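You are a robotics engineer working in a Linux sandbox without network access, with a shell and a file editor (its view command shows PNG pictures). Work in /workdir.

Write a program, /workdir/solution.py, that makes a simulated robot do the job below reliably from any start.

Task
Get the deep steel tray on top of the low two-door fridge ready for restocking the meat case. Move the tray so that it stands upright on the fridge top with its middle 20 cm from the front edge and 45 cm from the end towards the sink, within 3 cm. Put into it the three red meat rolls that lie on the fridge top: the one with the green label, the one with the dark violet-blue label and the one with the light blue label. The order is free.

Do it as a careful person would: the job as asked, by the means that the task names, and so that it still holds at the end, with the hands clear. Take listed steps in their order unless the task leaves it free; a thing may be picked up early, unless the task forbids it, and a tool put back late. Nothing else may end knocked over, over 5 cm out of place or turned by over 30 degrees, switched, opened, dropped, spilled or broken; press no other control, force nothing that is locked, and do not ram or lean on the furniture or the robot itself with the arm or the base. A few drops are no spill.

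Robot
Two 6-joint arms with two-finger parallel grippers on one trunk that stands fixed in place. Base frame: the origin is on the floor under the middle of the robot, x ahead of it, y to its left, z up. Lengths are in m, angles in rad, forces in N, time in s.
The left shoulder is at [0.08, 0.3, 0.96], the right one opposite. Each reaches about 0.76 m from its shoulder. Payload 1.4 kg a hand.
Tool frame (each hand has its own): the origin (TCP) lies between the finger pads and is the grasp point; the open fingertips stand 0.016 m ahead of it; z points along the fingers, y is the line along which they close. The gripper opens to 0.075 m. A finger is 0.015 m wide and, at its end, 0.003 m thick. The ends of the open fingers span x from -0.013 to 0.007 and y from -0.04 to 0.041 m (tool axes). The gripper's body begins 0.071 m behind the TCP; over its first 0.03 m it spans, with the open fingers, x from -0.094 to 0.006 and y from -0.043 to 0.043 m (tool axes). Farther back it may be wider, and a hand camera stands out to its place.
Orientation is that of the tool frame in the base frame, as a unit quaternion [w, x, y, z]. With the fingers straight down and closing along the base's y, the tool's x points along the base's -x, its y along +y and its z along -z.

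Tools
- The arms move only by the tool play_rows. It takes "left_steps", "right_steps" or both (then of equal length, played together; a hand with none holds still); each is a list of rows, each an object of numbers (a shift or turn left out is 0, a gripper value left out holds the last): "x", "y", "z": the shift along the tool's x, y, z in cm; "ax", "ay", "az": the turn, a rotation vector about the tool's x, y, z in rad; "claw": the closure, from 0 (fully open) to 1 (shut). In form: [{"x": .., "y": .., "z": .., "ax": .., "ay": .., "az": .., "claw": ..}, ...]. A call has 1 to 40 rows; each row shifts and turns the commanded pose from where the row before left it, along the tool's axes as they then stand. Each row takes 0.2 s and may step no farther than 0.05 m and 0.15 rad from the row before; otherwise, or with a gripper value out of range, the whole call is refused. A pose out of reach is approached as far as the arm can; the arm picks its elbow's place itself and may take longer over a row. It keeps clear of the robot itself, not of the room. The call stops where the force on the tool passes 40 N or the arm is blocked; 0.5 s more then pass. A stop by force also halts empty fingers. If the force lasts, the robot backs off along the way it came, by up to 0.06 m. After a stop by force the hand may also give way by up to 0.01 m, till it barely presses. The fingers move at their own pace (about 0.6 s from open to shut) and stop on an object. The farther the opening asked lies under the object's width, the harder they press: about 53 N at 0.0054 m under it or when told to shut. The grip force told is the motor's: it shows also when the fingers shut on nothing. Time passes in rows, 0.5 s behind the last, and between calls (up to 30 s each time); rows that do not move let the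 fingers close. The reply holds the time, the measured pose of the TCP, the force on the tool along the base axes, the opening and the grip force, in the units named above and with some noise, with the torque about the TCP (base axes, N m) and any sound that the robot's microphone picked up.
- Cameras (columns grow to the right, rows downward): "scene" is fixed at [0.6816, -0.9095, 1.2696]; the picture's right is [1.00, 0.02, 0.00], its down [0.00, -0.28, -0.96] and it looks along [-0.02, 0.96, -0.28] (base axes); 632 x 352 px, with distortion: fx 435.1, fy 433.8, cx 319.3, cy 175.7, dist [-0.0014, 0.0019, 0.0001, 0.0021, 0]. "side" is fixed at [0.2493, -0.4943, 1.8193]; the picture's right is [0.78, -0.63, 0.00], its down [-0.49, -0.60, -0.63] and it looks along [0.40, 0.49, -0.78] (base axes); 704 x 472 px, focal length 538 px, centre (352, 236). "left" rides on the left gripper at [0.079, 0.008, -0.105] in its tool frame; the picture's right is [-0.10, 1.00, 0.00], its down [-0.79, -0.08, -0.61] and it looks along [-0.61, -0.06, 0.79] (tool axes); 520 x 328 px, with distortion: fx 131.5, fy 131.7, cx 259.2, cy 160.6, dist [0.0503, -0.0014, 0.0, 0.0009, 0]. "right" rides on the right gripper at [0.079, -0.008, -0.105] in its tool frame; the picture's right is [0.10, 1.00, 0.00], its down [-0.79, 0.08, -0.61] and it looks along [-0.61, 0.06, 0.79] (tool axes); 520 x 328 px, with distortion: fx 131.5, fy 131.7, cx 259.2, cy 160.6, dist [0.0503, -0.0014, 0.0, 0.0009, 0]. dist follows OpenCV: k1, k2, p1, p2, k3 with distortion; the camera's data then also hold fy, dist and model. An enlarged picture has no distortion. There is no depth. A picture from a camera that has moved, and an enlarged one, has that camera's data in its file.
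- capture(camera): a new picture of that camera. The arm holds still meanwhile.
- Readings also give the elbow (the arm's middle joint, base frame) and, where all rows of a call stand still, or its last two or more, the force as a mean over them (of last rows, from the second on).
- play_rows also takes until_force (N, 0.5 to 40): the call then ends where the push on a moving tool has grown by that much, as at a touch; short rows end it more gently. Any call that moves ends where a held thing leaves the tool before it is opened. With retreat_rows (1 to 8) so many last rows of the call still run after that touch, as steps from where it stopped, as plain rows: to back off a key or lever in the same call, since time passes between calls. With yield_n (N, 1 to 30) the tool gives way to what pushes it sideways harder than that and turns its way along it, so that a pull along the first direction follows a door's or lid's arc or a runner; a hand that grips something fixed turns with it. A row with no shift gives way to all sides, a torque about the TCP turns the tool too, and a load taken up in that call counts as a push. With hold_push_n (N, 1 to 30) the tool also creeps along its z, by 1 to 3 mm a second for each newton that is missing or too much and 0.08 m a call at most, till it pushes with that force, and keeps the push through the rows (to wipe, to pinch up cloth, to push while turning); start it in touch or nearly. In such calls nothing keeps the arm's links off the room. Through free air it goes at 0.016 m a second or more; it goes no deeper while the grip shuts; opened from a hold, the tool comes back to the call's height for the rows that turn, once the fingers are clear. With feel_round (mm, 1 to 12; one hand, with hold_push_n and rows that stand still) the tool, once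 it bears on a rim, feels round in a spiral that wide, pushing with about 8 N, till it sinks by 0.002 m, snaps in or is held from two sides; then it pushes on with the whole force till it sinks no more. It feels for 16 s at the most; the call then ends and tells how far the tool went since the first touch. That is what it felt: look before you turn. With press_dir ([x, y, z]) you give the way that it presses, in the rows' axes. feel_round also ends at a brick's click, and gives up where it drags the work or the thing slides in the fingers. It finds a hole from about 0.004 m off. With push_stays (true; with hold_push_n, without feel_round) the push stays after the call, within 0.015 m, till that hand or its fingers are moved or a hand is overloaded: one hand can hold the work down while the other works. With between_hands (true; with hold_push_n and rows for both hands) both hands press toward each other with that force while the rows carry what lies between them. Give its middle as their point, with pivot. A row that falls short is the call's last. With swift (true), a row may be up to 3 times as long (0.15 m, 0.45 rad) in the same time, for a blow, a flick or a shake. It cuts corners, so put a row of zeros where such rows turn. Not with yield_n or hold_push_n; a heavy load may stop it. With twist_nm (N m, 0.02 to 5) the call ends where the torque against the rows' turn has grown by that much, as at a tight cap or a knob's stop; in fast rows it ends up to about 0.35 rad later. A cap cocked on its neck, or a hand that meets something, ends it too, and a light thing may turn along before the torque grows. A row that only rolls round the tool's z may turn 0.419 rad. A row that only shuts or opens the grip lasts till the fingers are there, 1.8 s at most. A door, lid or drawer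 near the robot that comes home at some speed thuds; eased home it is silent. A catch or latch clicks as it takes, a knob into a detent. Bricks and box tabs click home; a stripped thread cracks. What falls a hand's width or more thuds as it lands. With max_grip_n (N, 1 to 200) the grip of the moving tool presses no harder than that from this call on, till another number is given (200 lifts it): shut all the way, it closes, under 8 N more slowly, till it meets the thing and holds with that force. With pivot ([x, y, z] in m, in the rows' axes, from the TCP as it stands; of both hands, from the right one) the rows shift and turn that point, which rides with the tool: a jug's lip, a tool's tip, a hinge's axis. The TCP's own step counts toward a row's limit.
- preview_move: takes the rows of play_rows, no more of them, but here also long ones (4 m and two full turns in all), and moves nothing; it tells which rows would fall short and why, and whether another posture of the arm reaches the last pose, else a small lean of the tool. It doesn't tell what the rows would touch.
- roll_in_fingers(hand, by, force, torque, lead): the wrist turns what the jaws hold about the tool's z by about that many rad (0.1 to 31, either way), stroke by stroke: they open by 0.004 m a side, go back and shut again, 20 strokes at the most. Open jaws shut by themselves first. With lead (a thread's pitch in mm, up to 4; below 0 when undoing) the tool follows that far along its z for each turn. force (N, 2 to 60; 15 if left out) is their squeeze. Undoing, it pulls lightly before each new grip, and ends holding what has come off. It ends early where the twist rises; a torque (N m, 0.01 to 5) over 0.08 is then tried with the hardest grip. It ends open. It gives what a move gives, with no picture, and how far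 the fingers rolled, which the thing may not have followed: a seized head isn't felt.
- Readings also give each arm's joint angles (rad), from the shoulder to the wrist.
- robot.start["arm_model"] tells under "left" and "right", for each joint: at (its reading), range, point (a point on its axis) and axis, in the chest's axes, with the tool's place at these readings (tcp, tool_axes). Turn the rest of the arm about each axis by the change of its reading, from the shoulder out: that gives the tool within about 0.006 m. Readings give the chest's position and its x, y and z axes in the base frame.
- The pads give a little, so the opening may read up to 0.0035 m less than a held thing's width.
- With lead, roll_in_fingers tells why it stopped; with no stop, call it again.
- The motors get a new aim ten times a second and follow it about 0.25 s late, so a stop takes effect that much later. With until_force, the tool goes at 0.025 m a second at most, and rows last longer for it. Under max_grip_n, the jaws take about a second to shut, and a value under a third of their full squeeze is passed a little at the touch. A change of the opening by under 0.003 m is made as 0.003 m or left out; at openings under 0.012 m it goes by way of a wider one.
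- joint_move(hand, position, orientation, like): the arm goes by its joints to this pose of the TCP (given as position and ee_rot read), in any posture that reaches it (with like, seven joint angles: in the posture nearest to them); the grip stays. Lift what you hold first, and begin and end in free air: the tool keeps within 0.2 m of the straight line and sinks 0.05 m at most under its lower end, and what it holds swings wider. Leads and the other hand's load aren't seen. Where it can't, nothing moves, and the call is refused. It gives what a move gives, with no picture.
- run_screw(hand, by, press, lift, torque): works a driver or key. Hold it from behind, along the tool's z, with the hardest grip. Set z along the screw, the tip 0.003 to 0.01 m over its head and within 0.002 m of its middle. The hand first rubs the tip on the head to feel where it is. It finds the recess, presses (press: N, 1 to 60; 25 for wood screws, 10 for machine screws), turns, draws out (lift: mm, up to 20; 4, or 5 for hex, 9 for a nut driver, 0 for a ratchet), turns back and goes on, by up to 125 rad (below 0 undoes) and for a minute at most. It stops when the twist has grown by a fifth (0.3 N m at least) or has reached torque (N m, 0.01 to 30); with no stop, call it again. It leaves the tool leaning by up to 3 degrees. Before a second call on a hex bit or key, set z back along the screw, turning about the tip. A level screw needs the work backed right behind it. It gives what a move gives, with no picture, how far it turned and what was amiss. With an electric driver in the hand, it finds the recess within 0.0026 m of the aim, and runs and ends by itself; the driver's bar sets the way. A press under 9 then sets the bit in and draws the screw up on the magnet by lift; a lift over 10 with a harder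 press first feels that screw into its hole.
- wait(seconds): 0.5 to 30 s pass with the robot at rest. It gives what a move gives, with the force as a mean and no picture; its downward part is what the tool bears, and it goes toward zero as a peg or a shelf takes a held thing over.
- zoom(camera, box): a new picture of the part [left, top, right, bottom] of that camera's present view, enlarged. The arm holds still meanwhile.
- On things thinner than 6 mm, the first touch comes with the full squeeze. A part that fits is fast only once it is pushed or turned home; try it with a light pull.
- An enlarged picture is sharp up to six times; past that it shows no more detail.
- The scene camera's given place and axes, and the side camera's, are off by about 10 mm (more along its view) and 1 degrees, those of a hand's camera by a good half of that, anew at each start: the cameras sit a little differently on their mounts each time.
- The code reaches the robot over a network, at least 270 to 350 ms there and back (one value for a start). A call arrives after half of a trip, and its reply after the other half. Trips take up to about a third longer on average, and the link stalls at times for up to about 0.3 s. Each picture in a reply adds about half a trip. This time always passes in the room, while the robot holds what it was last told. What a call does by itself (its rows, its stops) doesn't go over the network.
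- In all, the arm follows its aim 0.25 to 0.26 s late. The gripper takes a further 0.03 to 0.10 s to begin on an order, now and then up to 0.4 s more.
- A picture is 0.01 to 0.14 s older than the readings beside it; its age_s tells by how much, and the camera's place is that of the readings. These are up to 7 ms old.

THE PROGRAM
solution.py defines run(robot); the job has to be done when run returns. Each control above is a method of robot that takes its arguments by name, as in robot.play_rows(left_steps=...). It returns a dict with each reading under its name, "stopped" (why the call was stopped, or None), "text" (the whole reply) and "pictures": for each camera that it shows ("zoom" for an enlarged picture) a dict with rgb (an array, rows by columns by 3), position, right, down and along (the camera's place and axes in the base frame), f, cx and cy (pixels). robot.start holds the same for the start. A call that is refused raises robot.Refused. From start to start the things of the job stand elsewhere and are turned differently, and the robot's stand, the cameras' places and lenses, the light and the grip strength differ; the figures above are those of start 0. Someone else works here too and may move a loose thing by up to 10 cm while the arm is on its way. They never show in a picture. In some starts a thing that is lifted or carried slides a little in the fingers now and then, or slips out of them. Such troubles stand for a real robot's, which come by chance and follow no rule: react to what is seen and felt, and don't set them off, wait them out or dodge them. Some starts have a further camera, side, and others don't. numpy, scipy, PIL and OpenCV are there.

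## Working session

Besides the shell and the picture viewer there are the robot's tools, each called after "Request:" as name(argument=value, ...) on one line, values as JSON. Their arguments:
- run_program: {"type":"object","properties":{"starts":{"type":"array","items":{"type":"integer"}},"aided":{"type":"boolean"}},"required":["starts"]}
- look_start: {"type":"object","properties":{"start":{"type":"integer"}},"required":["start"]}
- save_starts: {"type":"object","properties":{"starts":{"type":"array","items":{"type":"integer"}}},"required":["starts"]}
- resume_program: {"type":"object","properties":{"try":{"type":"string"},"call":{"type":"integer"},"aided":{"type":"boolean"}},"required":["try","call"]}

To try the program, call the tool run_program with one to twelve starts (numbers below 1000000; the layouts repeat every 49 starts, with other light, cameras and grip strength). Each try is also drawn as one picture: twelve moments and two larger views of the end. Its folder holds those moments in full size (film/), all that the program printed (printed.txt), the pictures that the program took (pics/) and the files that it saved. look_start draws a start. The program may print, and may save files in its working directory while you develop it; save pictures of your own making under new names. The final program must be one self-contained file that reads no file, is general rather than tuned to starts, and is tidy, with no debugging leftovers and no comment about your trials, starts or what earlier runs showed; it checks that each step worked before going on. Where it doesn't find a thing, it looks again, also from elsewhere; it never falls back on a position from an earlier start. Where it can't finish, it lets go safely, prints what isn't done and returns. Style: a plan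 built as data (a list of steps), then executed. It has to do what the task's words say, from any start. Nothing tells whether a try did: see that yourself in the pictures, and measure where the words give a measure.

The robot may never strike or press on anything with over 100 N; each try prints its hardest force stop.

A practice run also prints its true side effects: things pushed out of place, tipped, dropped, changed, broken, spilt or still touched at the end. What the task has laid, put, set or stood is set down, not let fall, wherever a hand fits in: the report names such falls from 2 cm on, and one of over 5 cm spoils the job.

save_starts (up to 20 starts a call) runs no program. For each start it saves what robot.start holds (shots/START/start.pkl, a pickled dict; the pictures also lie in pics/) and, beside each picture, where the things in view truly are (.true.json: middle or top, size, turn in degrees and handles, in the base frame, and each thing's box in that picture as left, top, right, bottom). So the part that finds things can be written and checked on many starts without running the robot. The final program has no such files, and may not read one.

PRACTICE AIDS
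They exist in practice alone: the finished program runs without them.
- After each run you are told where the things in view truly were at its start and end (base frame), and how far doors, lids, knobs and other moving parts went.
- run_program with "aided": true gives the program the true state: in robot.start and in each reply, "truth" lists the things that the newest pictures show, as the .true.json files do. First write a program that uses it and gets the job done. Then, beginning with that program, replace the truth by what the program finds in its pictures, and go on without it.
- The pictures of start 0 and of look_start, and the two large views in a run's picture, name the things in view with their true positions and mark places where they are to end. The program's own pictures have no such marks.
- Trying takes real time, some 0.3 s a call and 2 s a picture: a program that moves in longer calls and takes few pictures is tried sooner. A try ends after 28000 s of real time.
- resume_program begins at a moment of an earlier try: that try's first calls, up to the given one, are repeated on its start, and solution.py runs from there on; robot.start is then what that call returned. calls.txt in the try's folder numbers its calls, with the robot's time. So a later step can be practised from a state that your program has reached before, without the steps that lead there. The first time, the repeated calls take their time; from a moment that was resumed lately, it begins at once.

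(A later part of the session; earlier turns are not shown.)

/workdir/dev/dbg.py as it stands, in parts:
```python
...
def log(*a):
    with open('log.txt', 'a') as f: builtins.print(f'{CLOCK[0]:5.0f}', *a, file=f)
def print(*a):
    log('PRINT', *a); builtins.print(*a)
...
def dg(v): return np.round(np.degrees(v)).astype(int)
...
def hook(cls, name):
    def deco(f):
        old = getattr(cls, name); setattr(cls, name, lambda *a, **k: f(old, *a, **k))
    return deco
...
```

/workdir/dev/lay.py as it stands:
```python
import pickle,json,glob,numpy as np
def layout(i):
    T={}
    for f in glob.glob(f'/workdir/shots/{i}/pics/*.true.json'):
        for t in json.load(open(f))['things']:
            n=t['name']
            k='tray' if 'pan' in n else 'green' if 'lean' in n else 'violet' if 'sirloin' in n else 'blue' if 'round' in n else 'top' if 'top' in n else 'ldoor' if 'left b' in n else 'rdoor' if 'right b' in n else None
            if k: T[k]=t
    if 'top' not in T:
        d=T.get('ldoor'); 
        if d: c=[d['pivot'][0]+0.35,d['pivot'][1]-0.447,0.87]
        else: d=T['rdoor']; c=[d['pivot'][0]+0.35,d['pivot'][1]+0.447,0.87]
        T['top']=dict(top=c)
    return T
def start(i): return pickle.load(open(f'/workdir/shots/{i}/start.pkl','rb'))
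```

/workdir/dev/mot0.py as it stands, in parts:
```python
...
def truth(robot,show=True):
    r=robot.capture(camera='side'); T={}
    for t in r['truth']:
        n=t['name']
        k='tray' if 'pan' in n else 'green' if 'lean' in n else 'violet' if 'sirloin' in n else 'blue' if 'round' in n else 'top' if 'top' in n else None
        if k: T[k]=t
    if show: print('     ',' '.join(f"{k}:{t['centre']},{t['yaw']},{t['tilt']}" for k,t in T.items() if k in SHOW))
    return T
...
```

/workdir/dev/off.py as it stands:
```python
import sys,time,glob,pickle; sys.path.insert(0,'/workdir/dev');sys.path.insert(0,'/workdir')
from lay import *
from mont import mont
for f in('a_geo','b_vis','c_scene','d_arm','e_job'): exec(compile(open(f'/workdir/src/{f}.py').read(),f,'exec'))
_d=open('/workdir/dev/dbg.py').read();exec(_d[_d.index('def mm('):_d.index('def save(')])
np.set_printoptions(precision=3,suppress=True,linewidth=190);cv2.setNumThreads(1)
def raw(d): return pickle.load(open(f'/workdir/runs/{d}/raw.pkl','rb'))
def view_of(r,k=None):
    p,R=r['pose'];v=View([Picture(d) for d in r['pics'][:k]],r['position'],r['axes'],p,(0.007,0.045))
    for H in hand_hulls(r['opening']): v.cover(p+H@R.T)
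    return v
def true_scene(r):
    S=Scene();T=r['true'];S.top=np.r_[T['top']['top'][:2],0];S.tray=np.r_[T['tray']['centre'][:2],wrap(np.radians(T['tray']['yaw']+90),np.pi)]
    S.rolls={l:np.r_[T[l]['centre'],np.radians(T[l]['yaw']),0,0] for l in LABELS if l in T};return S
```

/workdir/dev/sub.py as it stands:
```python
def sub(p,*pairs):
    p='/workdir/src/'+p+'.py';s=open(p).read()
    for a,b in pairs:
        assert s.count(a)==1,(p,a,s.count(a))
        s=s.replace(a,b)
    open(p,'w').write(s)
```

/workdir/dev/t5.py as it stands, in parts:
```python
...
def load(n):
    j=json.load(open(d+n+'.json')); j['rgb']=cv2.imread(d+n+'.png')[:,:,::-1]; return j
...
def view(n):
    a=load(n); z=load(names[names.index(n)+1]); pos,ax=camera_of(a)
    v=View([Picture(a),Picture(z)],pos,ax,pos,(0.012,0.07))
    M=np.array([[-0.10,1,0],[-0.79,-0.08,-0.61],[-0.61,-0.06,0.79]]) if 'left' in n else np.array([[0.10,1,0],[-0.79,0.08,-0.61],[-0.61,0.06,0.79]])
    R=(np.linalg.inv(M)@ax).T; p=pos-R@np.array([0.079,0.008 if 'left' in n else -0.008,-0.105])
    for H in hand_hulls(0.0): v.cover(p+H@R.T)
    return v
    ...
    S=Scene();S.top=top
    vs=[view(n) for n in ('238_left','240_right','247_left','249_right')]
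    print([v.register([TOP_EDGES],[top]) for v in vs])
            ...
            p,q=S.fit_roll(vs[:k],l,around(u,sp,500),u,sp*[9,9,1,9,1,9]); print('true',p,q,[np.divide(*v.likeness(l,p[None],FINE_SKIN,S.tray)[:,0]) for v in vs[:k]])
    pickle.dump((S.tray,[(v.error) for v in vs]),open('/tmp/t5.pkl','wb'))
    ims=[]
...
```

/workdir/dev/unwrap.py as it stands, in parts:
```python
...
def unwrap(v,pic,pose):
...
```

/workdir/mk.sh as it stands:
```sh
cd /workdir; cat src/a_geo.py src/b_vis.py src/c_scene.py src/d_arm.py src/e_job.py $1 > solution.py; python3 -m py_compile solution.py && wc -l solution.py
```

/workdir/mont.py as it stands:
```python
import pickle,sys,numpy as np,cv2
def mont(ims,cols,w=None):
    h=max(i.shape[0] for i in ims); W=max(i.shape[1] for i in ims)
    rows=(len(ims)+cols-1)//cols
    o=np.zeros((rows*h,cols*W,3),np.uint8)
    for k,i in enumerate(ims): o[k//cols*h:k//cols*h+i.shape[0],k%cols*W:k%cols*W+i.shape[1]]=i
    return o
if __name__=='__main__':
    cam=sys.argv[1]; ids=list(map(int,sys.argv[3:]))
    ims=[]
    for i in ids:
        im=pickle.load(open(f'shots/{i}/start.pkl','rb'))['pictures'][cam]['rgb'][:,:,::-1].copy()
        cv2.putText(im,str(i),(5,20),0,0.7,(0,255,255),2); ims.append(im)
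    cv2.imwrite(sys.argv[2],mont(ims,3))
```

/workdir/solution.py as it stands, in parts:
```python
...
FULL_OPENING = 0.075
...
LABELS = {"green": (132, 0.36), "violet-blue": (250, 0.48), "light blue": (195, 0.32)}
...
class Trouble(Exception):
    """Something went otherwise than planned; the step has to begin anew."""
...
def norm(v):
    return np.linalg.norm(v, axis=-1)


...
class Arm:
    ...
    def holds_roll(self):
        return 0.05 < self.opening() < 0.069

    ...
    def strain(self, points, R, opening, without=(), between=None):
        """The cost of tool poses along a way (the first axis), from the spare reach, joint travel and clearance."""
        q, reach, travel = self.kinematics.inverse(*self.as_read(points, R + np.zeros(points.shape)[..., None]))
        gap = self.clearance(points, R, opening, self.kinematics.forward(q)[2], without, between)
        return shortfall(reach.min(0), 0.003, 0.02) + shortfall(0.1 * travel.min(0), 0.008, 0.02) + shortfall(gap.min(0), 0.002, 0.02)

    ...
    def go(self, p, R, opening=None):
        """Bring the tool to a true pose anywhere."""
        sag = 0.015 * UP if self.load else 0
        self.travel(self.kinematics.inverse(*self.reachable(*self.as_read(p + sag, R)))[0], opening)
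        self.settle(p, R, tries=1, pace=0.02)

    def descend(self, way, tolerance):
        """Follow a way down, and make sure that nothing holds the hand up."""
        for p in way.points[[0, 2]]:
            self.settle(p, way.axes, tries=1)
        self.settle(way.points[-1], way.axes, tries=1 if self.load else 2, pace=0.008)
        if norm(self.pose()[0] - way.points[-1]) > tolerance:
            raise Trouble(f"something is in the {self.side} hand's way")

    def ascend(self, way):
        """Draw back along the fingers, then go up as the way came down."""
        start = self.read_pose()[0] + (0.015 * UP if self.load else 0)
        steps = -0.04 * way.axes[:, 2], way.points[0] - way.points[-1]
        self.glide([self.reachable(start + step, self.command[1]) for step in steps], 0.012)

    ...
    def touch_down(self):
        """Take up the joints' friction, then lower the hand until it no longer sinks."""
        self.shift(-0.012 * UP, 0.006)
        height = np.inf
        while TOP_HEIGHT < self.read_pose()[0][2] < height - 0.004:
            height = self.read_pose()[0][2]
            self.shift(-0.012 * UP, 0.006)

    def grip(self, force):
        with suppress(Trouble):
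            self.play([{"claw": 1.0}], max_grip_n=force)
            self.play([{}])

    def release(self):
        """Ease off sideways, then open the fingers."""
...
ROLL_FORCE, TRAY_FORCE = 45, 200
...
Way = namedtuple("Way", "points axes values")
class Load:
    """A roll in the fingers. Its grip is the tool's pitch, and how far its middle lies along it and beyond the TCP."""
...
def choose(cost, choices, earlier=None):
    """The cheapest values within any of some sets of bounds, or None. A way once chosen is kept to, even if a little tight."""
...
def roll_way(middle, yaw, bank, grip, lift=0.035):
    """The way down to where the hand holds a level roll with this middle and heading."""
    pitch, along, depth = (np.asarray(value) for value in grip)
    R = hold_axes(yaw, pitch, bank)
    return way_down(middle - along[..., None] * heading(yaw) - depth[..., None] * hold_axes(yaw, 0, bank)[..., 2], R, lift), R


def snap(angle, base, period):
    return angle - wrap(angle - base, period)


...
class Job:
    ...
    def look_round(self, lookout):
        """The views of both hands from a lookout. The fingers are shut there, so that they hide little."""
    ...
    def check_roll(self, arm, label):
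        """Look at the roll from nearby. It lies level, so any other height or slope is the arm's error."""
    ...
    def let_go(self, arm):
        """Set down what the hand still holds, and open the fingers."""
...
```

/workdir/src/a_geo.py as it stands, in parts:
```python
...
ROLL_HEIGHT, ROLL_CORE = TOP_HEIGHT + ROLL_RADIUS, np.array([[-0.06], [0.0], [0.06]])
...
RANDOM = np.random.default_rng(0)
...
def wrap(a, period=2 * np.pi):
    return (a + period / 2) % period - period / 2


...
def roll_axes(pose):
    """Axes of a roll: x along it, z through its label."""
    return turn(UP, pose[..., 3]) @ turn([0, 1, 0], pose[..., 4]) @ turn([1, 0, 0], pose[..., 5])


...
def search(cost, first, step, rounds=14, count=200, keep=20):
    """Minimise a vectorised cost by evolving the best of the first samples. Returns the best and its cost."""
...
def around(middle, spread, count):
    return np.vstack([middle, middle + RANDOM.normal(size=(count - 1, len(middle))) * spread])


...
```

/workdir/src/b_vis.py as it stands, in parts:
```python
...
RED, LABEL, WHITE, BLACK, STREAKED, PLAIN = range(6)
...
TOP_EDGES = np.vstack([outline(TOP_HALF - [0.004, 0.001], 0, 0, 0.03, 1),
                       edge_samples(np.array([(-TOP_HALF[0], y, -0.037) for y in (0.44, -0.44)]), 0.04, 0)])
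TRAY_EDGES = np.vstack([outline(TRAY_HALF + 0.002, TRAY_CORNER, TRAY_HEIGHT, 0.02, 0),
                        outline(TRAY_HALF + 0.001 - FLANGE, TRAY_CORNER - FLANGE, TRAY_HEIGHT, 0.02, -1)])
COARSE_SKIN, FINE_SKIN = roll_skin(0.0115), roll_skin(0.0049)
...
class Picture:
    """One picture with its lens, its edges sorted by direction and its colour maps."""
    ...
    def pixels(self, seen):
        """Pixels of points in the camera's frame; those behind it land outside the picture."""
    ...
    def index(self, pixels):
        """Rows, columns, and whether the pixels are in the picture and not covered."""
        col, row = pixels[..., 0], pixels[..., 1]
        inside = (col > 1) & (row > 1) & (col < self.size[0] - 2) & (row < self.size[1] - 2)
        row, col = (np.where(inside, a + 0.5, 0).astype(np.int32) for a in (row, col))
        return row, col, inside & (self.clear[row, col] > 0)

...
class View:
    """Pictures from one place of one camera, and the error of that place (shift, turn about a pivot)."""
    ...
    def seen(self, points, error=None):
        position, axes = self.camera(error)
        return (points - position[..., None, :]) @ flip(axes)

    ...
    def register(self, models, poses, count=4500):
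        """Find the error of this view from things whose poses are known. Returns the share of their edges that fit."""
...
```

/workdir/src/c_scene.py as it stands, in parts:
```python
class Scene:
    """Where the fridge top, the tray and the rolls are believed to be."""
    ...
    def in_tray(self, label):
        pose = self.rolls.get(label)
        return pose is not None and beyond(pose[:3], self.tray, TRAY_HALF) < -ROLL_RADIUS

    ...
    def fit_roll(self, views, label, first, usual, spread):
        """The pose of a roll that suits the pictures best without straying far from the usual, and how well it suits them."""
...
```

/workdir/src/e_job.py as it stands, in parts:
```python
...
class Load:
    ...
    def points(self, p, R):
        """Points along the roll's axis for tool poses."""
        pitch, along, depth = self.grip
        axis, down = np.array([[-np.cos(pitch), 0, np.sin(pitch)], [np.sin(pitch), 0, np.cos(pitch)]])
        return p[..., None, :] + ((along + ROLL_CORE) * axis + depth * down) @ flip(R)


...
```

View /tmp/m.png

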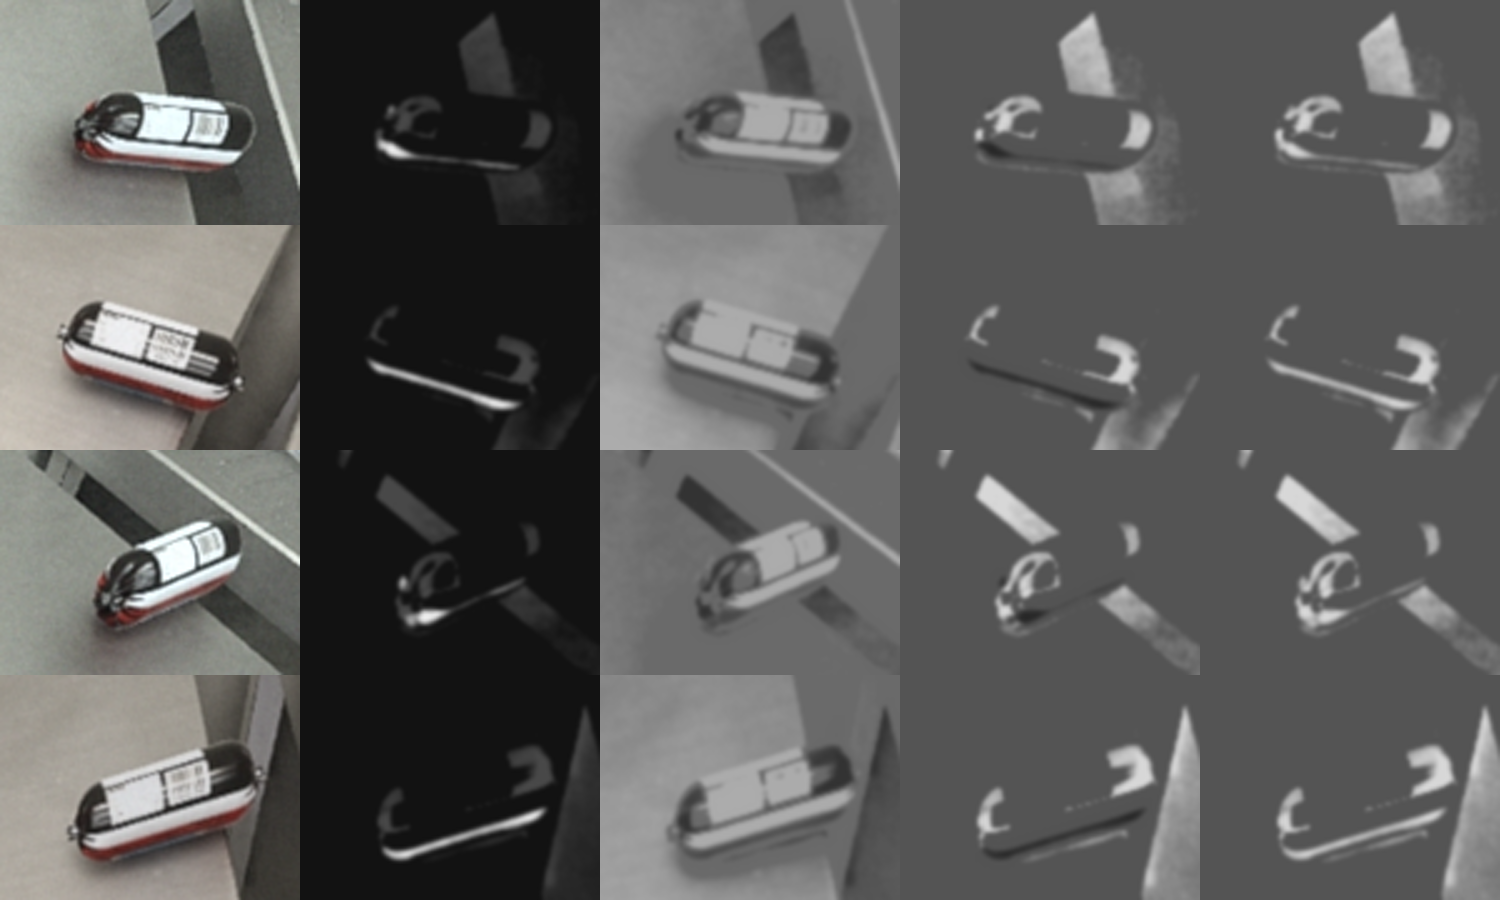

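```bash
cd /workdir && cat dev/unwrap.py; ls runs | grep -E "^02[0-4]" | tr '\n' ' '; grep -h SURVEY runs/02[1-4]*/log.txt | grep -o ",s-\?[0-9]*,q[-0-9.]*" | tr -d 'sq' | awk -F, '{a=($2<0?-$2:$2); b=int(a/20)*20; n[b]++; s[b]+=$3; if(!(b in m)||$3<m[b])m[b]=$3} END{for(b in n)print b,n[b],s[b]/n[b],m[b]}' | sort -n; grep -c MISSING runs/02[1-4]*/log.txt | grep -v ":0"
```

```text
exec(open('/workdir/dev/off.py').read())
def unwrap(v,pic,pose):
    arc,ang=np.meshgrid(np.linspace(-.098,.098,197),np.radians(np.arange(-180,180,1.5)))
    bend=np.sign(arc)*np.maximum(np.abs(arc)-ROLL_HALF,0)/ROLL_RADIUS
    n=np.stack([np.sin(bend),np.cos(bend)*np.sin(ang),np.cos(bend)*np.cos(ang)],-1)
    P=ROLL_RADIUS*n+np.clip(arc,-ROLL_HALF,ROLL_HALF)[...,None]*[1,0,0]
    A=roll_axes(pose);W=P@A.T+pose[:3];vis=dot(unit(v.camera()[0]-W),n@A.T)>.1
    u=pic.pixels(v.seen(W.reshape(-1,3))).reshape(*arc.shape,2).astype(np.float32)
    im=cv2.remap(pic.rgb[:,:,::-1].copy(),u[...,0],u[...,1],cv2.INTER_CUBIC);im[~vis]=(255,200,255)
    im=cv2.resize(im,None,fx=2,fy=2)
    for a in range(-180,180,30): cv2.putText(im,str(a),(0,int((a+180)/1.5*2)+4),0,.35,(0,128,0))
    for a in range(-80,81,20): cv2.putText(im,str(a),((a+98)*2-8,478),0,.35,(0,128,0))
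    return im
if __name__=='__main__':
  ims=[]
  for d,k,l in[('013_start26',8,'violet-blue'),('013_start26',6,'violet-blue'),('013_start26',102,'light blue'),('013_start26',109,'light blue'),('013_start26',115,'light blue'),('013_start0',6,'violet-blue'),('013_start0',11,'green'),('013_start26',100,'light blue')]:
    r=raw(d)[k];S=true_scene(r);v=view_of(r);v.register([TOP_EDGES,TRAY_EDGES],[S.top,S.tray])
    a=S.rolls[l];first=around(a,[.01,.01,.005,.05,.02,3],2000);first[::2,3]+=np.pi
    def cost(p): return -v.likeness(l,p,FINE_SKIN,S.tray)[0]*norm(a[:3]-v.position)**2/.0093/len(v.pictures)+.003*norm((p[:,:3]-a[:3])/.005)**2+.003*(p[:,4]/.03)**2
    p,c=search(cost,first,np.array([.005,.005,.005,.05,.02,.3]));print(d,k,mm(p[:3]-a[:3]),dg(p[3:]),c)
    ims.append(unwrap(v,v.pictures[-1],p))
  cv2.imwrite('/tmp/m.png',mont(ims,4))
020_start12 021_start28 021_start29 021_start30 021_start31 021_start34 021_start36 021_start38 021_start41 022_start100 022_start101 022_start102 022_start103 022_start104 022_start47 022_start61 022_start68 023_start105 023_start106 023_start107 023_start108 023_start109 023_start110 023_start111 023_start112 024_start106 024_start107 024_start108 024_start110 024_start113 024_start114 024_start115 024_start116 0 602 0.433389 0.22
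20 162 0.444691 0.22
40 48 0.420417 0.26
60 36 0.392222 0.31
80 4 0.4075 0.39
100 5 0.33 0.15
140 1 0.24 0.24
```

```bash
cd /workdir/dev && cat > t6.py <<'EOF'
from t5 import *
src=open('unwrap.py').read(); exec(src[src.index('def unwrap'):src.index("if __name__")])
tray,errs=pickle.load(open('/tmp/t5.pkl','rb'))
vs=[view(n) for n in ('238_left','240_right','247_left','249_right')]
ims=[]
for v,e in zip(vs,errs):
    v.error=e
    P=v.pictures[1]; val=P.rgb.max(2).astype(float); print('ref',np.percentile(val,60))
    p=np.r_[0.725,-0.313,ROLL_HEIGHT,np.radians(-83),0,np.pi]
    im=P.rgb[:,:,::-1].copy();k=4;im=cv2.resize(im,None,fx=k,fy=k,interpolation=cv2.INTER_CUBIC)
    u=P.pixels(v.seen(FINE_SKIN.points@roll_axes(p).T+p[:3]));cv2.polylines(im,[cv2.convexHull(np.int32((u+.5)*k))],True,(0,255,255))
    c=(u.mean(0)*k).astype(int)
    ims.append(np.vstack([cv2.resize(im[c[1]-130:c[1]+130,c[0]-197:c[0]+197],(394,260)),unwrap(v,P,p)]))
cv2.imwrite('/tmp/m.png',np.hstack(ims))
EOF
export OMP_NUM_THREADS=1 OPENBLAS_NUM_THREADS=1; python3 t6.py
```

```text
ref 183.0
ref 172.0
ref 179.0
ref 161.0
```

View /tmp/m.png

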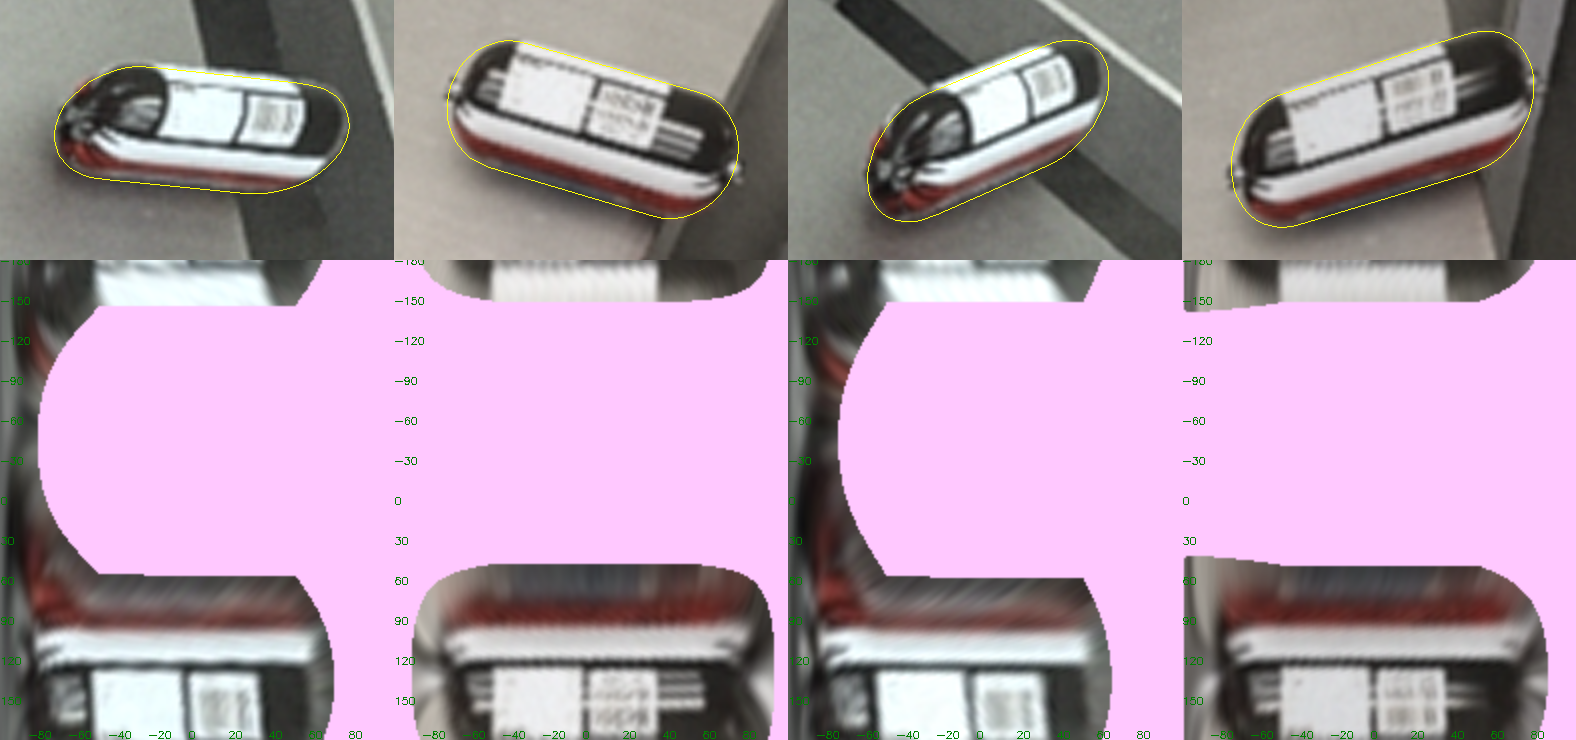

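```bash
cd /workdir && cp solution.py final_025.py && cat > dev/flip.py <<'EOF'

# ---- practice only: turn the rolls label-down first, to gather pictures of their backs
CRUTCH = True
def true_roll(label):
    t = TRUE[label]; return np.r_[np.array(t['centre']) + OFF, np.radians(t['yaw']), 0, 0]
@hook(Scene, 'update')
def _(old, s, views):
    r = old(s, views)
    if CRUTCH and s.tray is not None:
        for l in LABELS:
            if l in TRUE and (l not in s.rolls or norm(s.rolls[l][:2] - true_roll(l)[:2]) > 0.02):
                log('   CRUTCH', l, l in s.rolls); s.rolls[l] = true_roll(l)
    return r
@hook(Job, 'check_roll')
def _(old, s, arm, label):
    try: old(s, arm, label); ok = norm(s.scene.rolls[label][:2] - true_roll(label)[:2]) < 0.02
    except Trouble:
        if not CRUTCH: raise
        ok = False
    if CRUTCH and not ok:
        log('   CRUTCH close', label); s.scene.rolls[label] = true_roll(label); arm.error = np.zeros(6)
def turn_over(job, label, left):
    sense = np.radians(TRUE[label]['yaw'])
    for arm in sorted(job.arms, key=lambda a: norm(job.scene.rolls[label][:3] - a.kinematics.base)):
        def way(pitch, yaw, bank):
            roll = job.scene.rolls[label]
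            return roll_way(roll[:3], snap(yaw, roll[3], np.pi), bank, (pitch, 0 * pitch, 0 * pitch - 0.003))
        def cost(pitch, yaw, a, b):
            gain = np.sign(np.cos(snap(yaw, sense, np.pi) - sense)) * (a - b)
            return sum(arm.strain(*way(pitch, yaw, k), FULL_OPENING, between=label) for k in (a, b)) + 0.2 * np.abs(min(left, 1.7) - gain) + 0.02 * pitch ** 2
        v = choose(cost, [[(-0.7, 0.7), (y - 0.1, y + 0.1), (-0.9, 0.9), (-0.9, 0.9)] for y in (sense, sense + np.pi)])
        if v is None: continue
        W = lambda k: Way(*way(v[0], v[1], v[k]), v)
        arm.go(W(2).points[0], W(2).axes, FULL_OPENING); job.check_roll(arm, label)
        arm.descend(W(2), 0.015); arm.grip(ROLL_FORCE)
        if not arm.holds_roll(): raise Trouble('missed')
        arm.load = Load(label, (v[0], 0, -0.003)); arm.ascend(W(2))
        arm.go(W(3).points[0], W(3).axes); arm.descend(W(3), 0.03); arm.touch_down(); arm.release(); arm.ascend(W(3))
        return abs(v[2] - v[3])
    return 0
FLIPPED = []
@hook(Job, 'survey')
def _(old, s):
    old(s)
    if FLIPPED: return
    FLIPPED.append(1)
    for label, left in zip(LABELS, np.random.default_rng(int(abs(s.scene.tray[0]) * 1e5)).permutation([3.0, 3.5, 4.0])):
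        for _ in range(3):
            if left < 0.3: break
            try: got = turn_over(s, label, left)
            except s.troubles as e:
                log('flip trouble', e); got = 0.001
                for arm in s.arms: s.let_go(arm)
            log('FLIP', label, round(got, 2))
            if not got: break
            left -= got; old(s)
    global CRUTCH
    CRUTCH = KEEP_CRUTCH
    log('FLIPPED'); s.look_round(1); old(s)
KEEP_CRUTCH = True
EOF
sh mk.sh "dev/dbg.py dev/flip.py"
```

```text
1513 solution.py
```

Request:
run_program(starts=[301,305,312,318,326,333], aided=true)

```text
start 301: the program ran to its end; ended at 1097 s after 438 calls; force stops 0; side effects: none; picture: runs/026_start301/film.png
truly, at the start (base frame, m): steel pan middle [0.575, 0.214, 0.92], turned -90.0 degrees; bench fridge top top [0.648, 0.08, 0.87], turned -90.0 degrees; one-pound lean beef roll middle [0.485, -0.311, 0.901], turned 161.0 degrees; one-pound ground sirloin roll middle [0.387, -0.116, 0.901], turned -59.0 degrees; one-pound ground round roll middle [0.748, -0.203, 0.901], turned -123.0 degrees
truly, at the end (base frame, m): steel pan middle [0.497, 0.087, 0.92], turned -89.0 degrees; bench fridge top top [0.648, 0.08, 0.87], turned -90.0 degrees; one-pound lean beef roll middle [0.497, -0.013, 0.905], turned -176.0 degrees; one-pound ground sirloin roll middle [0.517, 0.164, 0.905], turned 16.0 degrees; one-pound ground round roll middle [0.495, 0.066, 0.905], turned -177.0 degrees
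truly, parts that move: lid release turns from 0 (shut) to 14 (open) degrees: -0 at the start, -0 to -0 on the way, -0 at the end; right bench fridge door turns from 0 (shut) to 105 (open) degrees: 0 at the start, 0 to 0 on the way, 0 at the end; left bench fridge door turns from 0 (shut) to 105 (open) degrees: 0 at the start, 0 to 0 on the way, 0 at the end
The tray is at its place with the three rolls in it.

start 305: the program ran to its end; ended at 1500 s after 546 calls; force stops 0; side effects: none; picture: runs/026_start305/film.png
truly, at the start (base frame, m): steel pan middle [0.693, 0.189, 0.92], turned -90.0 degrees; bench fridge top top [0.698, 0.08, 0.87], turned -90.0 degrees; one-pound lean beef roll middle [0.574, -0.293, 0.901], turned 56.0 degrees; one-pound ground sirloin roll middle [0.525, -0.065, 0.901], turned -180.0 degrees; one-pound ground round roll middle [0.83, -0.186, 0.901], turned -62.0 degrees; left bench fridge door middle [0.37, 0.303, 0.546], turned to 0.0 degrees (shut 0.0, open 105.0); right bench fridge door middle [0.37, -0.143, 0.546], turned to 0.0 degrees (shut 0.0, open 105.0)
truly, at the end (base frame, m): steel pan middle [0.549, 0.085, 0.92], turned -91.0 degrees; bench fridge top top [0.698, 0.08, 0.87], turned -90.0 degrees; one-pound lean beef roll middle [0.554, -0.017, 0.905], turned 7.0 degrees; one-pound ground sirloin roll middle [0.541, 0.178, 0.905], turned 179.0 degrees; one-pound ground round roll middle [0.542, 0.064, 0.905], turned 4.0 degrees
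truly, parts that move: left bench fridge door turns from 0 (shut) to 105 (open) degrees: 0 at the start, 0 to 0 on the way, 0 at the end; right bench fridge door turns from 0 (shut) to 105 (open) degrees: 0 at the start, 0 to 0 on the way, 0 at the end; lid release turns from 0 (shut) to 14 (open) degrees: -0 at the start, -0 to -0 on the way, -0 at the end
The tray is at its place with the three rolls in it.

start 312: the program ran to its end; ended at 1306 s after 490 calls; force stops 0; side effects: none; picture: runs/026_start312/film.png
truly, at the start (base frame, m): steel pan middle [0.65, 0.229, 0.92], turned -90.0 degrees; bench fridge top top [0.698, 0.08, 0.87], turned -90.0 degrees; one-pound lean beef roll middle [0.585, -0.298, 0.901], turned -103.0 degrees; one-pound ground sirloin roll middle [0.559, -0.114, 0.901], turned 162.0 degrees; one-pound ground round roll middle [0.774, -0.239, 0.901], turned -149.0 degrees; left bench fridge door middle [0.37, 0.303, 0.546], turned to 0.0 degrees (shut 0.0, open 105.0); right bench fridge door middle [0.37, -0.143, 0.546], turned to 0.0 degrees (shut 0.0, open 105.0)
truly, at the end (base frame, m): steel pan middle [0.546, 0.086, 0.92], turned -89.0 degrees; bench fridge top top [0.698, 0.08, 0.87], turned -90.0 degrees; one-pound lean beef roll middle [0.545, -0.016, 0.905], turned -177.0 degrees; one-pound ground sirloin roll middle [0.55, 0.184, 0.905], turned -178.0 degrees; one-pound ground round roll middle [0.54, 0.061, 0.905], turned -170.0 degrees
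truly, parts that move: left bench fridge door turns from 0 (shut) to 105 (open) degrees: 0 at the start, 0 to 0 on the way, 0 at the end; right bench fridge door turns from 0 (shut) to 105 (open) degrees: 0 at the start, 0 to 0 on the way, 0 at the end; lid release turns from 0 (shut) to 14 (open) degrees: -0 at the start, -0 to -0 on the way, -0 at the end
The tray is at its place with the three rolls in it.

start 318: the program ran to its end; ended at 1034 s after 456 calls; force stops 0; side effects: none; picture: runs/026_start318/film.png
truly, at the start (base frame, m): steel pan middle [0.527, 0.27, 0.92], turned -90.0 degrees; bench fridge top top [0.698, 0.13, 0.87], turned -90.0 degrees; one-pound lean beef roll middle [0.599, -0.224, 0.901], turned -101.0 degrees; one-pound ground sirloin roll middle [0.425, -0.113, 0.901], turned 135.0 degrees; one-pound ground round roll middle [0.819, -0.228, 0.901], turned 114.0 degrees; left bench fridge door middle [0.37, 0.353, 0.546], turned to 0.0 degrees (shut 0.0, open 105.0); right bench fridge door middle [0.37, -0.093, 0.546], turned to 0.0 degrees (shut 0.0, open 105.0)
truly, at the end (base frame, m): steel pan middle [0.548, 0.131, 0.92], turned -92.0 degrees; bench fridge top top [0.698, 0.13, 0.87], turned -90.0 degrees; one-pound lean beef roll middle [0.545, 0.032, 0.905], turned 179.0 degrees; one-pound ground sirloin roll middle [0.564, 0.205, 0.905], turned -169.0 degrees; one-pound ground round roll middle [0.542, 0.12, 0.905], turned -177.0 degrees
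truly, parts that move: left bench fridge door turns from 0 (shut) to 105 (open) degrees: 0 at the start, 0 to 0 on the way, 0 at the end; right bench fridge door turns from 0 (shut) to 105 (open) degrees: 0 at the start, 0 to 0 on the way, 0 at the end
The tray is at its place with the three rolls in it.

start 326: the program ran to its end; ended at 884 s after 396 calls; force stops 0; side effects: none; picture: runs/026_start326/film.png
truly, at the start (base frame, m): steel pan middle [0.71, 0.271, 0.92], turned -90.0 degrees; bench fridge top top [0.698, 0.13, 0.87], turned -90.0 degrees; one-pound lean beef roll middle [0.582, -0.114, 0.901], turned 20.0 degrees; one-pound ground sirloin roll middle [0.411, -0.158, 0.901], turned 102.0 degrees; one-pound ground round roll middle [0.804, -0.192, 0.901], turned -155.0 degrees; left bench fridge door middle [0.37, 0.353, 0.546], turned to 0.0 degrees (shut 0.0, open 105.0); right bench fridge door middle [0.37, -0.093, 0.546], turned to 0.0 degrees (shut 0.0, open 105.0)
truly, at the end (base frame, m): steel pan middle [0.546, 0.135, 0.92], turned -91.0 degrees; bench fridge top top [0.698, 0.13, 0.87], turned -90.0 degrees; one-pound lean beef roll middle [0.557, 0.041, 0.905], turned -2.0 degrees; one-pound ground sirloin roll middle [0.554, 0.225, 0.905], turned 175.0 degrees; one-pound ground round roll middle [0.537, 0.142, 0.905], turned 174.0 degrees
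truly, parts that move: left bench fridge door turns from 0 (shut) to 105 (open) degrees: 0 at the start, 0 to 0 on the way, 0 at the end; right bench fridge door turns from 0 (shut) to 105 (open) degrees: 0 at the start, 0 to 0 on the way, 0 at the end
The tray is at its place with the three rolls in it.

start 333: the program ran to its end; ended at 963 s after 427 calls; force stops 0; side effects: none; picture: runs/026_start333/film.png
truly, at the start (base frame, m): steel pan middle [0.617, 0.171, 0.92], turned -90.0 degrees; bench fridge top top [0.648, 0.18, 0.87], turned -90.0 degrees; one-pound lean beef roll middle [0.558, -0.116, 0.901], turned -63.0 degrees; one-pound ground sirloin roll middle [0.393, -0.088, 0.901], turned 111.0 degrees; one-pound ground round roll middle [0.79, -0.084, 0.901], turned -161.0 degrees
truly, at the end (base frame, m): steel pan middle [0.492, 0.182, 0.92], turned -90.0 degrees; bench fridge top top [0.648, 0.18, 0.87], turned -90.0 degrees; one-pound lean beef roll middle [0.489, 0.078, 0.905], turned 2.0 degrees; one-pound ground sirloin roll middle [0.504, 0.264, 0.905], turned 179.0 degrees; one-pound ground round roll middle [0.488, 0.154, 0.905], turned -179.0 degrees
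truly, parts that move: right bench fridge door turns from 0 (shut) to 105 (open) degrees: 0 at the start, 0 to 0 on the way, 0 at the end; left bench fridge door turns from 0 (shut) to 105 (open) degrees: 0 at the start, 0 to 0 on the way, 0 at the end
The tray is at its place with the three rolls in it.
```

```bash
cd /workdir && sh mk.sh && for d in runs/026_*; do echo $d $(grep -c "CRUTCH [gvl]" $d/log.txt) $(grep -c "CRUTCH close" $d/log.txt) $(grep FLIP\  $d/log.txt | awk '{printf "%s ",substr($3,1,1)$NF}'); done; nproc; free -g | head -2; python3 -c "
import cv2,glob,numpy as np,re
ims=[]
for d in sorted(glob.glob('runs/026_*')):
    L=open(d+'/log.txt').read(); n=re.search(r'FLIPPED.*?SURVEY (d\d+)',L,re.S).group(1)
    im=cv2.imread(f'{d}/{n}_survey.jpg')[:656]; ims.append(cv2.resize(im,(520,328),interpolation=cv2.INTER_AREA))
cv2.imwrite('/tmp/m.png',np.vstack([np.hstack(ims[:3]),np.hstack(ims[3:])]))"
```

```text
1330 solution.py
runs/026_start301 4 0 g0.78 g0.65 g0.9 v0.4 v0.4 v0.37 l0
runs/026_start305 14 0 g0.36 g0.36 g0.26 v0.76 v0.72 v0.69 l0
runs/026_start312 11 0 g0.21 g0.21 g0.23 v0.65 v0.68 v0.68 l0
runs/026_start318 0 2 g0.17 g0.21 g0.22 v0.53 v0.59 v0.57 l0
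runs/026_start326 0 0 g0.73 g0.6 g0.63 v0.29 v0.29 v0.29 l0
runs/026_start333 0 0 g0.05 g0.02 g0.02 v0.34 v0.33 v0.34 l0
2
               total        used        free      shared  buff/cache   available
Mem:               3           0           3           0           0           3
```

View /tmp/m.png

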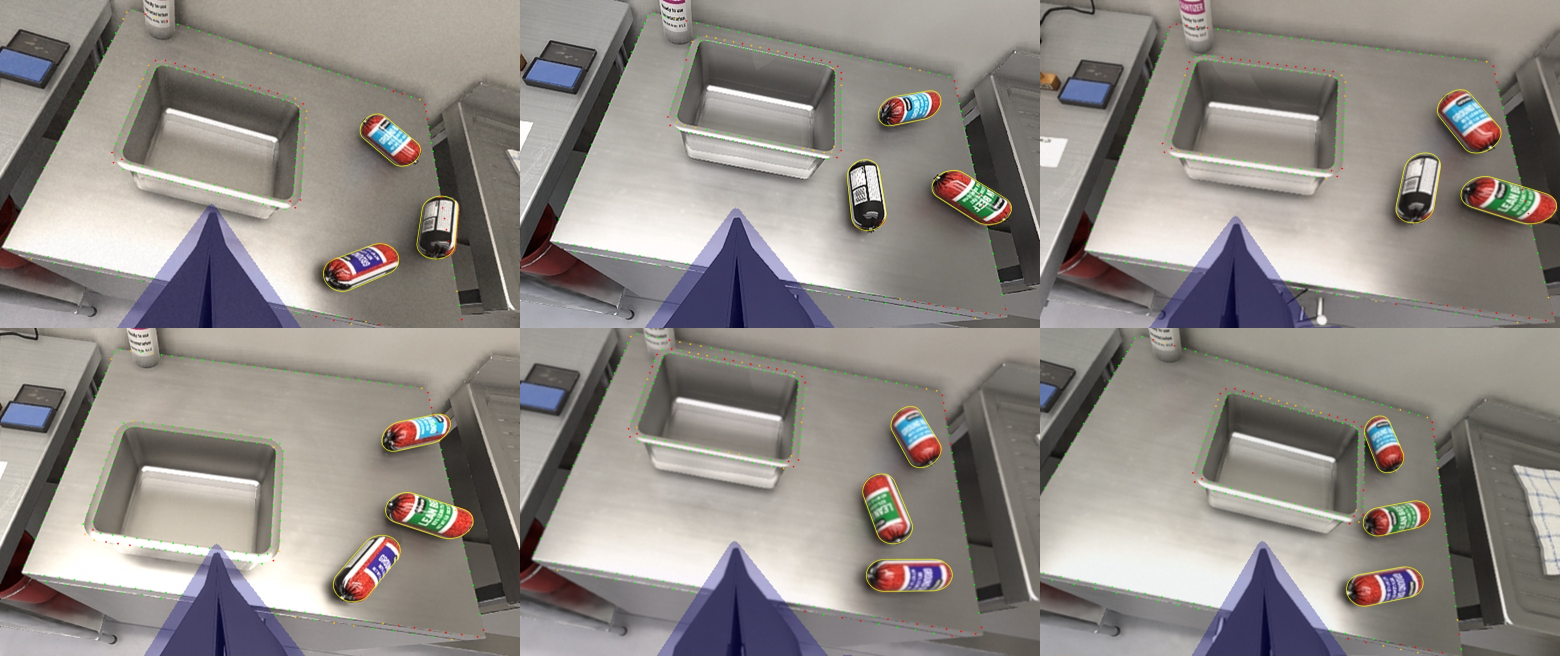

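```bash
cd /workdir/dev && cat > mkset.py <<'EOF'
from t5 import *
cases=[]
def pack(v): return dict(pics=[dict(rgb=P.rgb,f=P.focal[0],fy=P.focal[1],cx=P.centre[0],cy=P.centre[1],dist=P.dist) for P in v.pictures],clear=[P.clear for P in v.pictures],position=v.position,axes=v.axes,pivot=v.pivot,error=v.error)
def add(name,vs,S,labels,kind):
    sh=[v.register([TOP_EDGES,TRAY_EDGES],[S.top,S.tray],1500) for v in vs]
    cases.append(dict(name=name,views=[pack(v) for v in vs],top=S.top,tray=S.tray,rolls=S.rolls,labels=labels,kind=kind))
import re
for dname,step in (('026_start301',1),('026_start305',1),('026_start312',1),('026_start318',2),('026_start326',3),('024_start113',2),('024_start115',2),('023_start109',2)):
    R=raw(dname);L=open(f'/workdir/runs/{dname}/log.txt').read()
    for k in [int(x) for x in re.findall(r'SURVEY \S+ #(\d+)',L)][1::step]:
        S=true_scene(R[k]);add(f'{dname}#{k}',[view_of(R[k-1]),view_of(R[k])],S,list(LABELS),'survey')
    for k,l in re.findall(r'roll \S+ #(\d+) +([gvl])',L)[1::step]:
        k=int(k);S=true_scene(R[k]);add(f'{dname}#{k}',[view_of(R[k])],S,[x for x in LABELS if x[0]==l],'close')
    del R
S=Scene();S.top=top;S.tray=np.array([.542,.306,0]);S.rolls={'green':np.r_[.54,.202,.905,.16,0,0],'violet-blue':np.r_[.539,.394,.905,-.09,0,0],'light blue':np.r_[0.725,-0.313,ROLL_HEIGHT,np.radians(-83),0,0]}
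for a in (('238_left','240_right'),('247_left','249_right'),('256_left','258_right')): add('4788'+a[0],[view(n) for n in a],S,list(LABELS),'survey')
pickle.dump(cases,open('/tmp/cases.pkl','wb'));print(len(cases),Counter(c['kind'] for c in cases))
EOF
export OMP_NUM_THREADS=1 OPENBLAS_NUM_THREADS=1; time python3 mkset.py; ls -la /tmp/cases.pkl
```

```text
127 Counter({'survey': 74, 'close': 53})
-rw-r--r-- 1 agent agent 237990291 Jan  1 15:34 /tmp/cases.pkl
real	2m1.126s
user	1m56.939s
sys	0m3.167s
```

```bash
cd /workdir/dev && python3 - <<'EOF'
from sub import sub
sub('b_vis',
('''((np.abs(angle) > 128) & (from_band < 0.044), PLAIN), (np.abs(angle) > 124, BLACK),''','''((np.abs(angle) > 130) & (from_band < 0.042), WHITE), (np.abs(angle) > 124, BLACK),'''),
('''dark, bright = np.clip(2.2 - 5 * value, 0, 1) * grey''','''dark, bright = np.clip(2.4 - 4 * value, 0, 1) * grey'''))
EOF
cat > bench.py <<'EOF'
from off import *
def views_of(c):
    out=[]
    for d in c['views']:
        v=View([Picture(p) for p in d['pics']],d['position'],d['axes'],d['pivot'],(0.007,0.03));v.error=d['error']
        for P,m in zip(v.pictures,d['clear']): P.clear=m.copy()
        out.append(v)
    return out
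def scene_of(c):
    S=Scene();S.top,S.tray,S.rolls=c['top'],c['tray'],dict(c['rolls']);return S
def true_fit(S,vs,l,t,close):
    sp=np.array([.012,.012,.006,.06,.04,99]) if close else np.array([.006,.006,.004,.04,.02,99])
    u=np.r_[t[:4],0,0];first=around(u,sp,500);first[:,5]=RANDOM.uniform(-np.pi,np.pi,500)
    return S.fit_roll(vs,l,first,u,sp)
if __name__=='__main__':
    cases=pickle.load(open('/tmp/cases.pkl','rb'));out={}
    for c in cases:
        vs=views_of(c);S=scene_of(c);s=''
        for l in c['labels']:
            p,q=true_fit(S,vs,l,c['rolls'][l],c['kind']=='close');out[c['name'],l]=p
            if abs(wrap(p[5]))>1.9: s+=f" {l[0]} s{dg(wrap(p[5]))} q{q:.2f}{'T' if S.in_tray(l) else ''}"
        if s: print(c['name'][-9:],c['kind'][0],s,end=' | ')
    pickle.dump(out,open('/tmp/truth.pkl','wb'))
EOF
export OMP_NUM_THREADS=1 OPENBLAS_NUM_THREADS=1; time python3 bench.py
```

```text
art301#18 s  g s-126 q0.33 | art301#21 s  g s-128 q0.33 | art301#24 s  g s-127 q0.33 | art301#27 s  g s-128 q0.33 | art301#31 s  g s-128 q0.33 | art301#36 s  g s-129 q0.33 | art301#40 s  g s-127 q0.33 | art301#43 s  g s-127 q0.34 | art301#51 s  g s-131 q0.17T | art301#58 s  g s-132 q0.18T | art301#62 s  g s-128 q0.14T | art301#67 s  g s-132 q0.23T | art301#41 c  g s-125 q0.48 | art301#44 c  g s-126 q0.43 | art305#27 s  v s-150 q0.27 | art305#35 s  v s-150 q0.27 | art305#44 s  v s-151 q0.27 | art305#52 s  v s158 q0.30T | art305#59 s  v s160 q0.30T | art305#63 s  v s158 q0.30T | art305#66 s  v s159 q0.30T | art305#69 s  v s156 q0.30T l s115 q0.41 | art305#72 s  v s159 q0.30T l s114 q0.40 | art305#75 s  v s157 q0.30T | art305#79 s  v s158 q0.30T | art305#88 s  v s162 q0.20T | art305#45 c  v s-149 q0.35 | art305#70 c  l s115 q0.50 | art305#73 c  l s114 q0.46 | art312#27 s  v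 s-153 q0.30 | art312#31 s  v s-152 q0.30 | art312#36 s  v s-153 q0.30 | art312#44 s  v s156 q0.29T | art312#51 s  v s155 q0.29T | art312#59 s  v s156 q0.29T | art312#66 s  v s157 q0.28T | art312#70 s  v s155 q0.28T | art312#79 s  v s161 q0.23T | art312#37 c  v s-153 q0.31 | art109#35 s  l s117 q0.35 | art109#33 c  l s114 q0.51 | 8238_left s  l s-150 q0.17 | 8247_left s  l s-153 q0.15 | 8256_left s  l s-142 q0.17 | 
real	2m22.656s
user	2m19.945s
sys	0m1.252s
```

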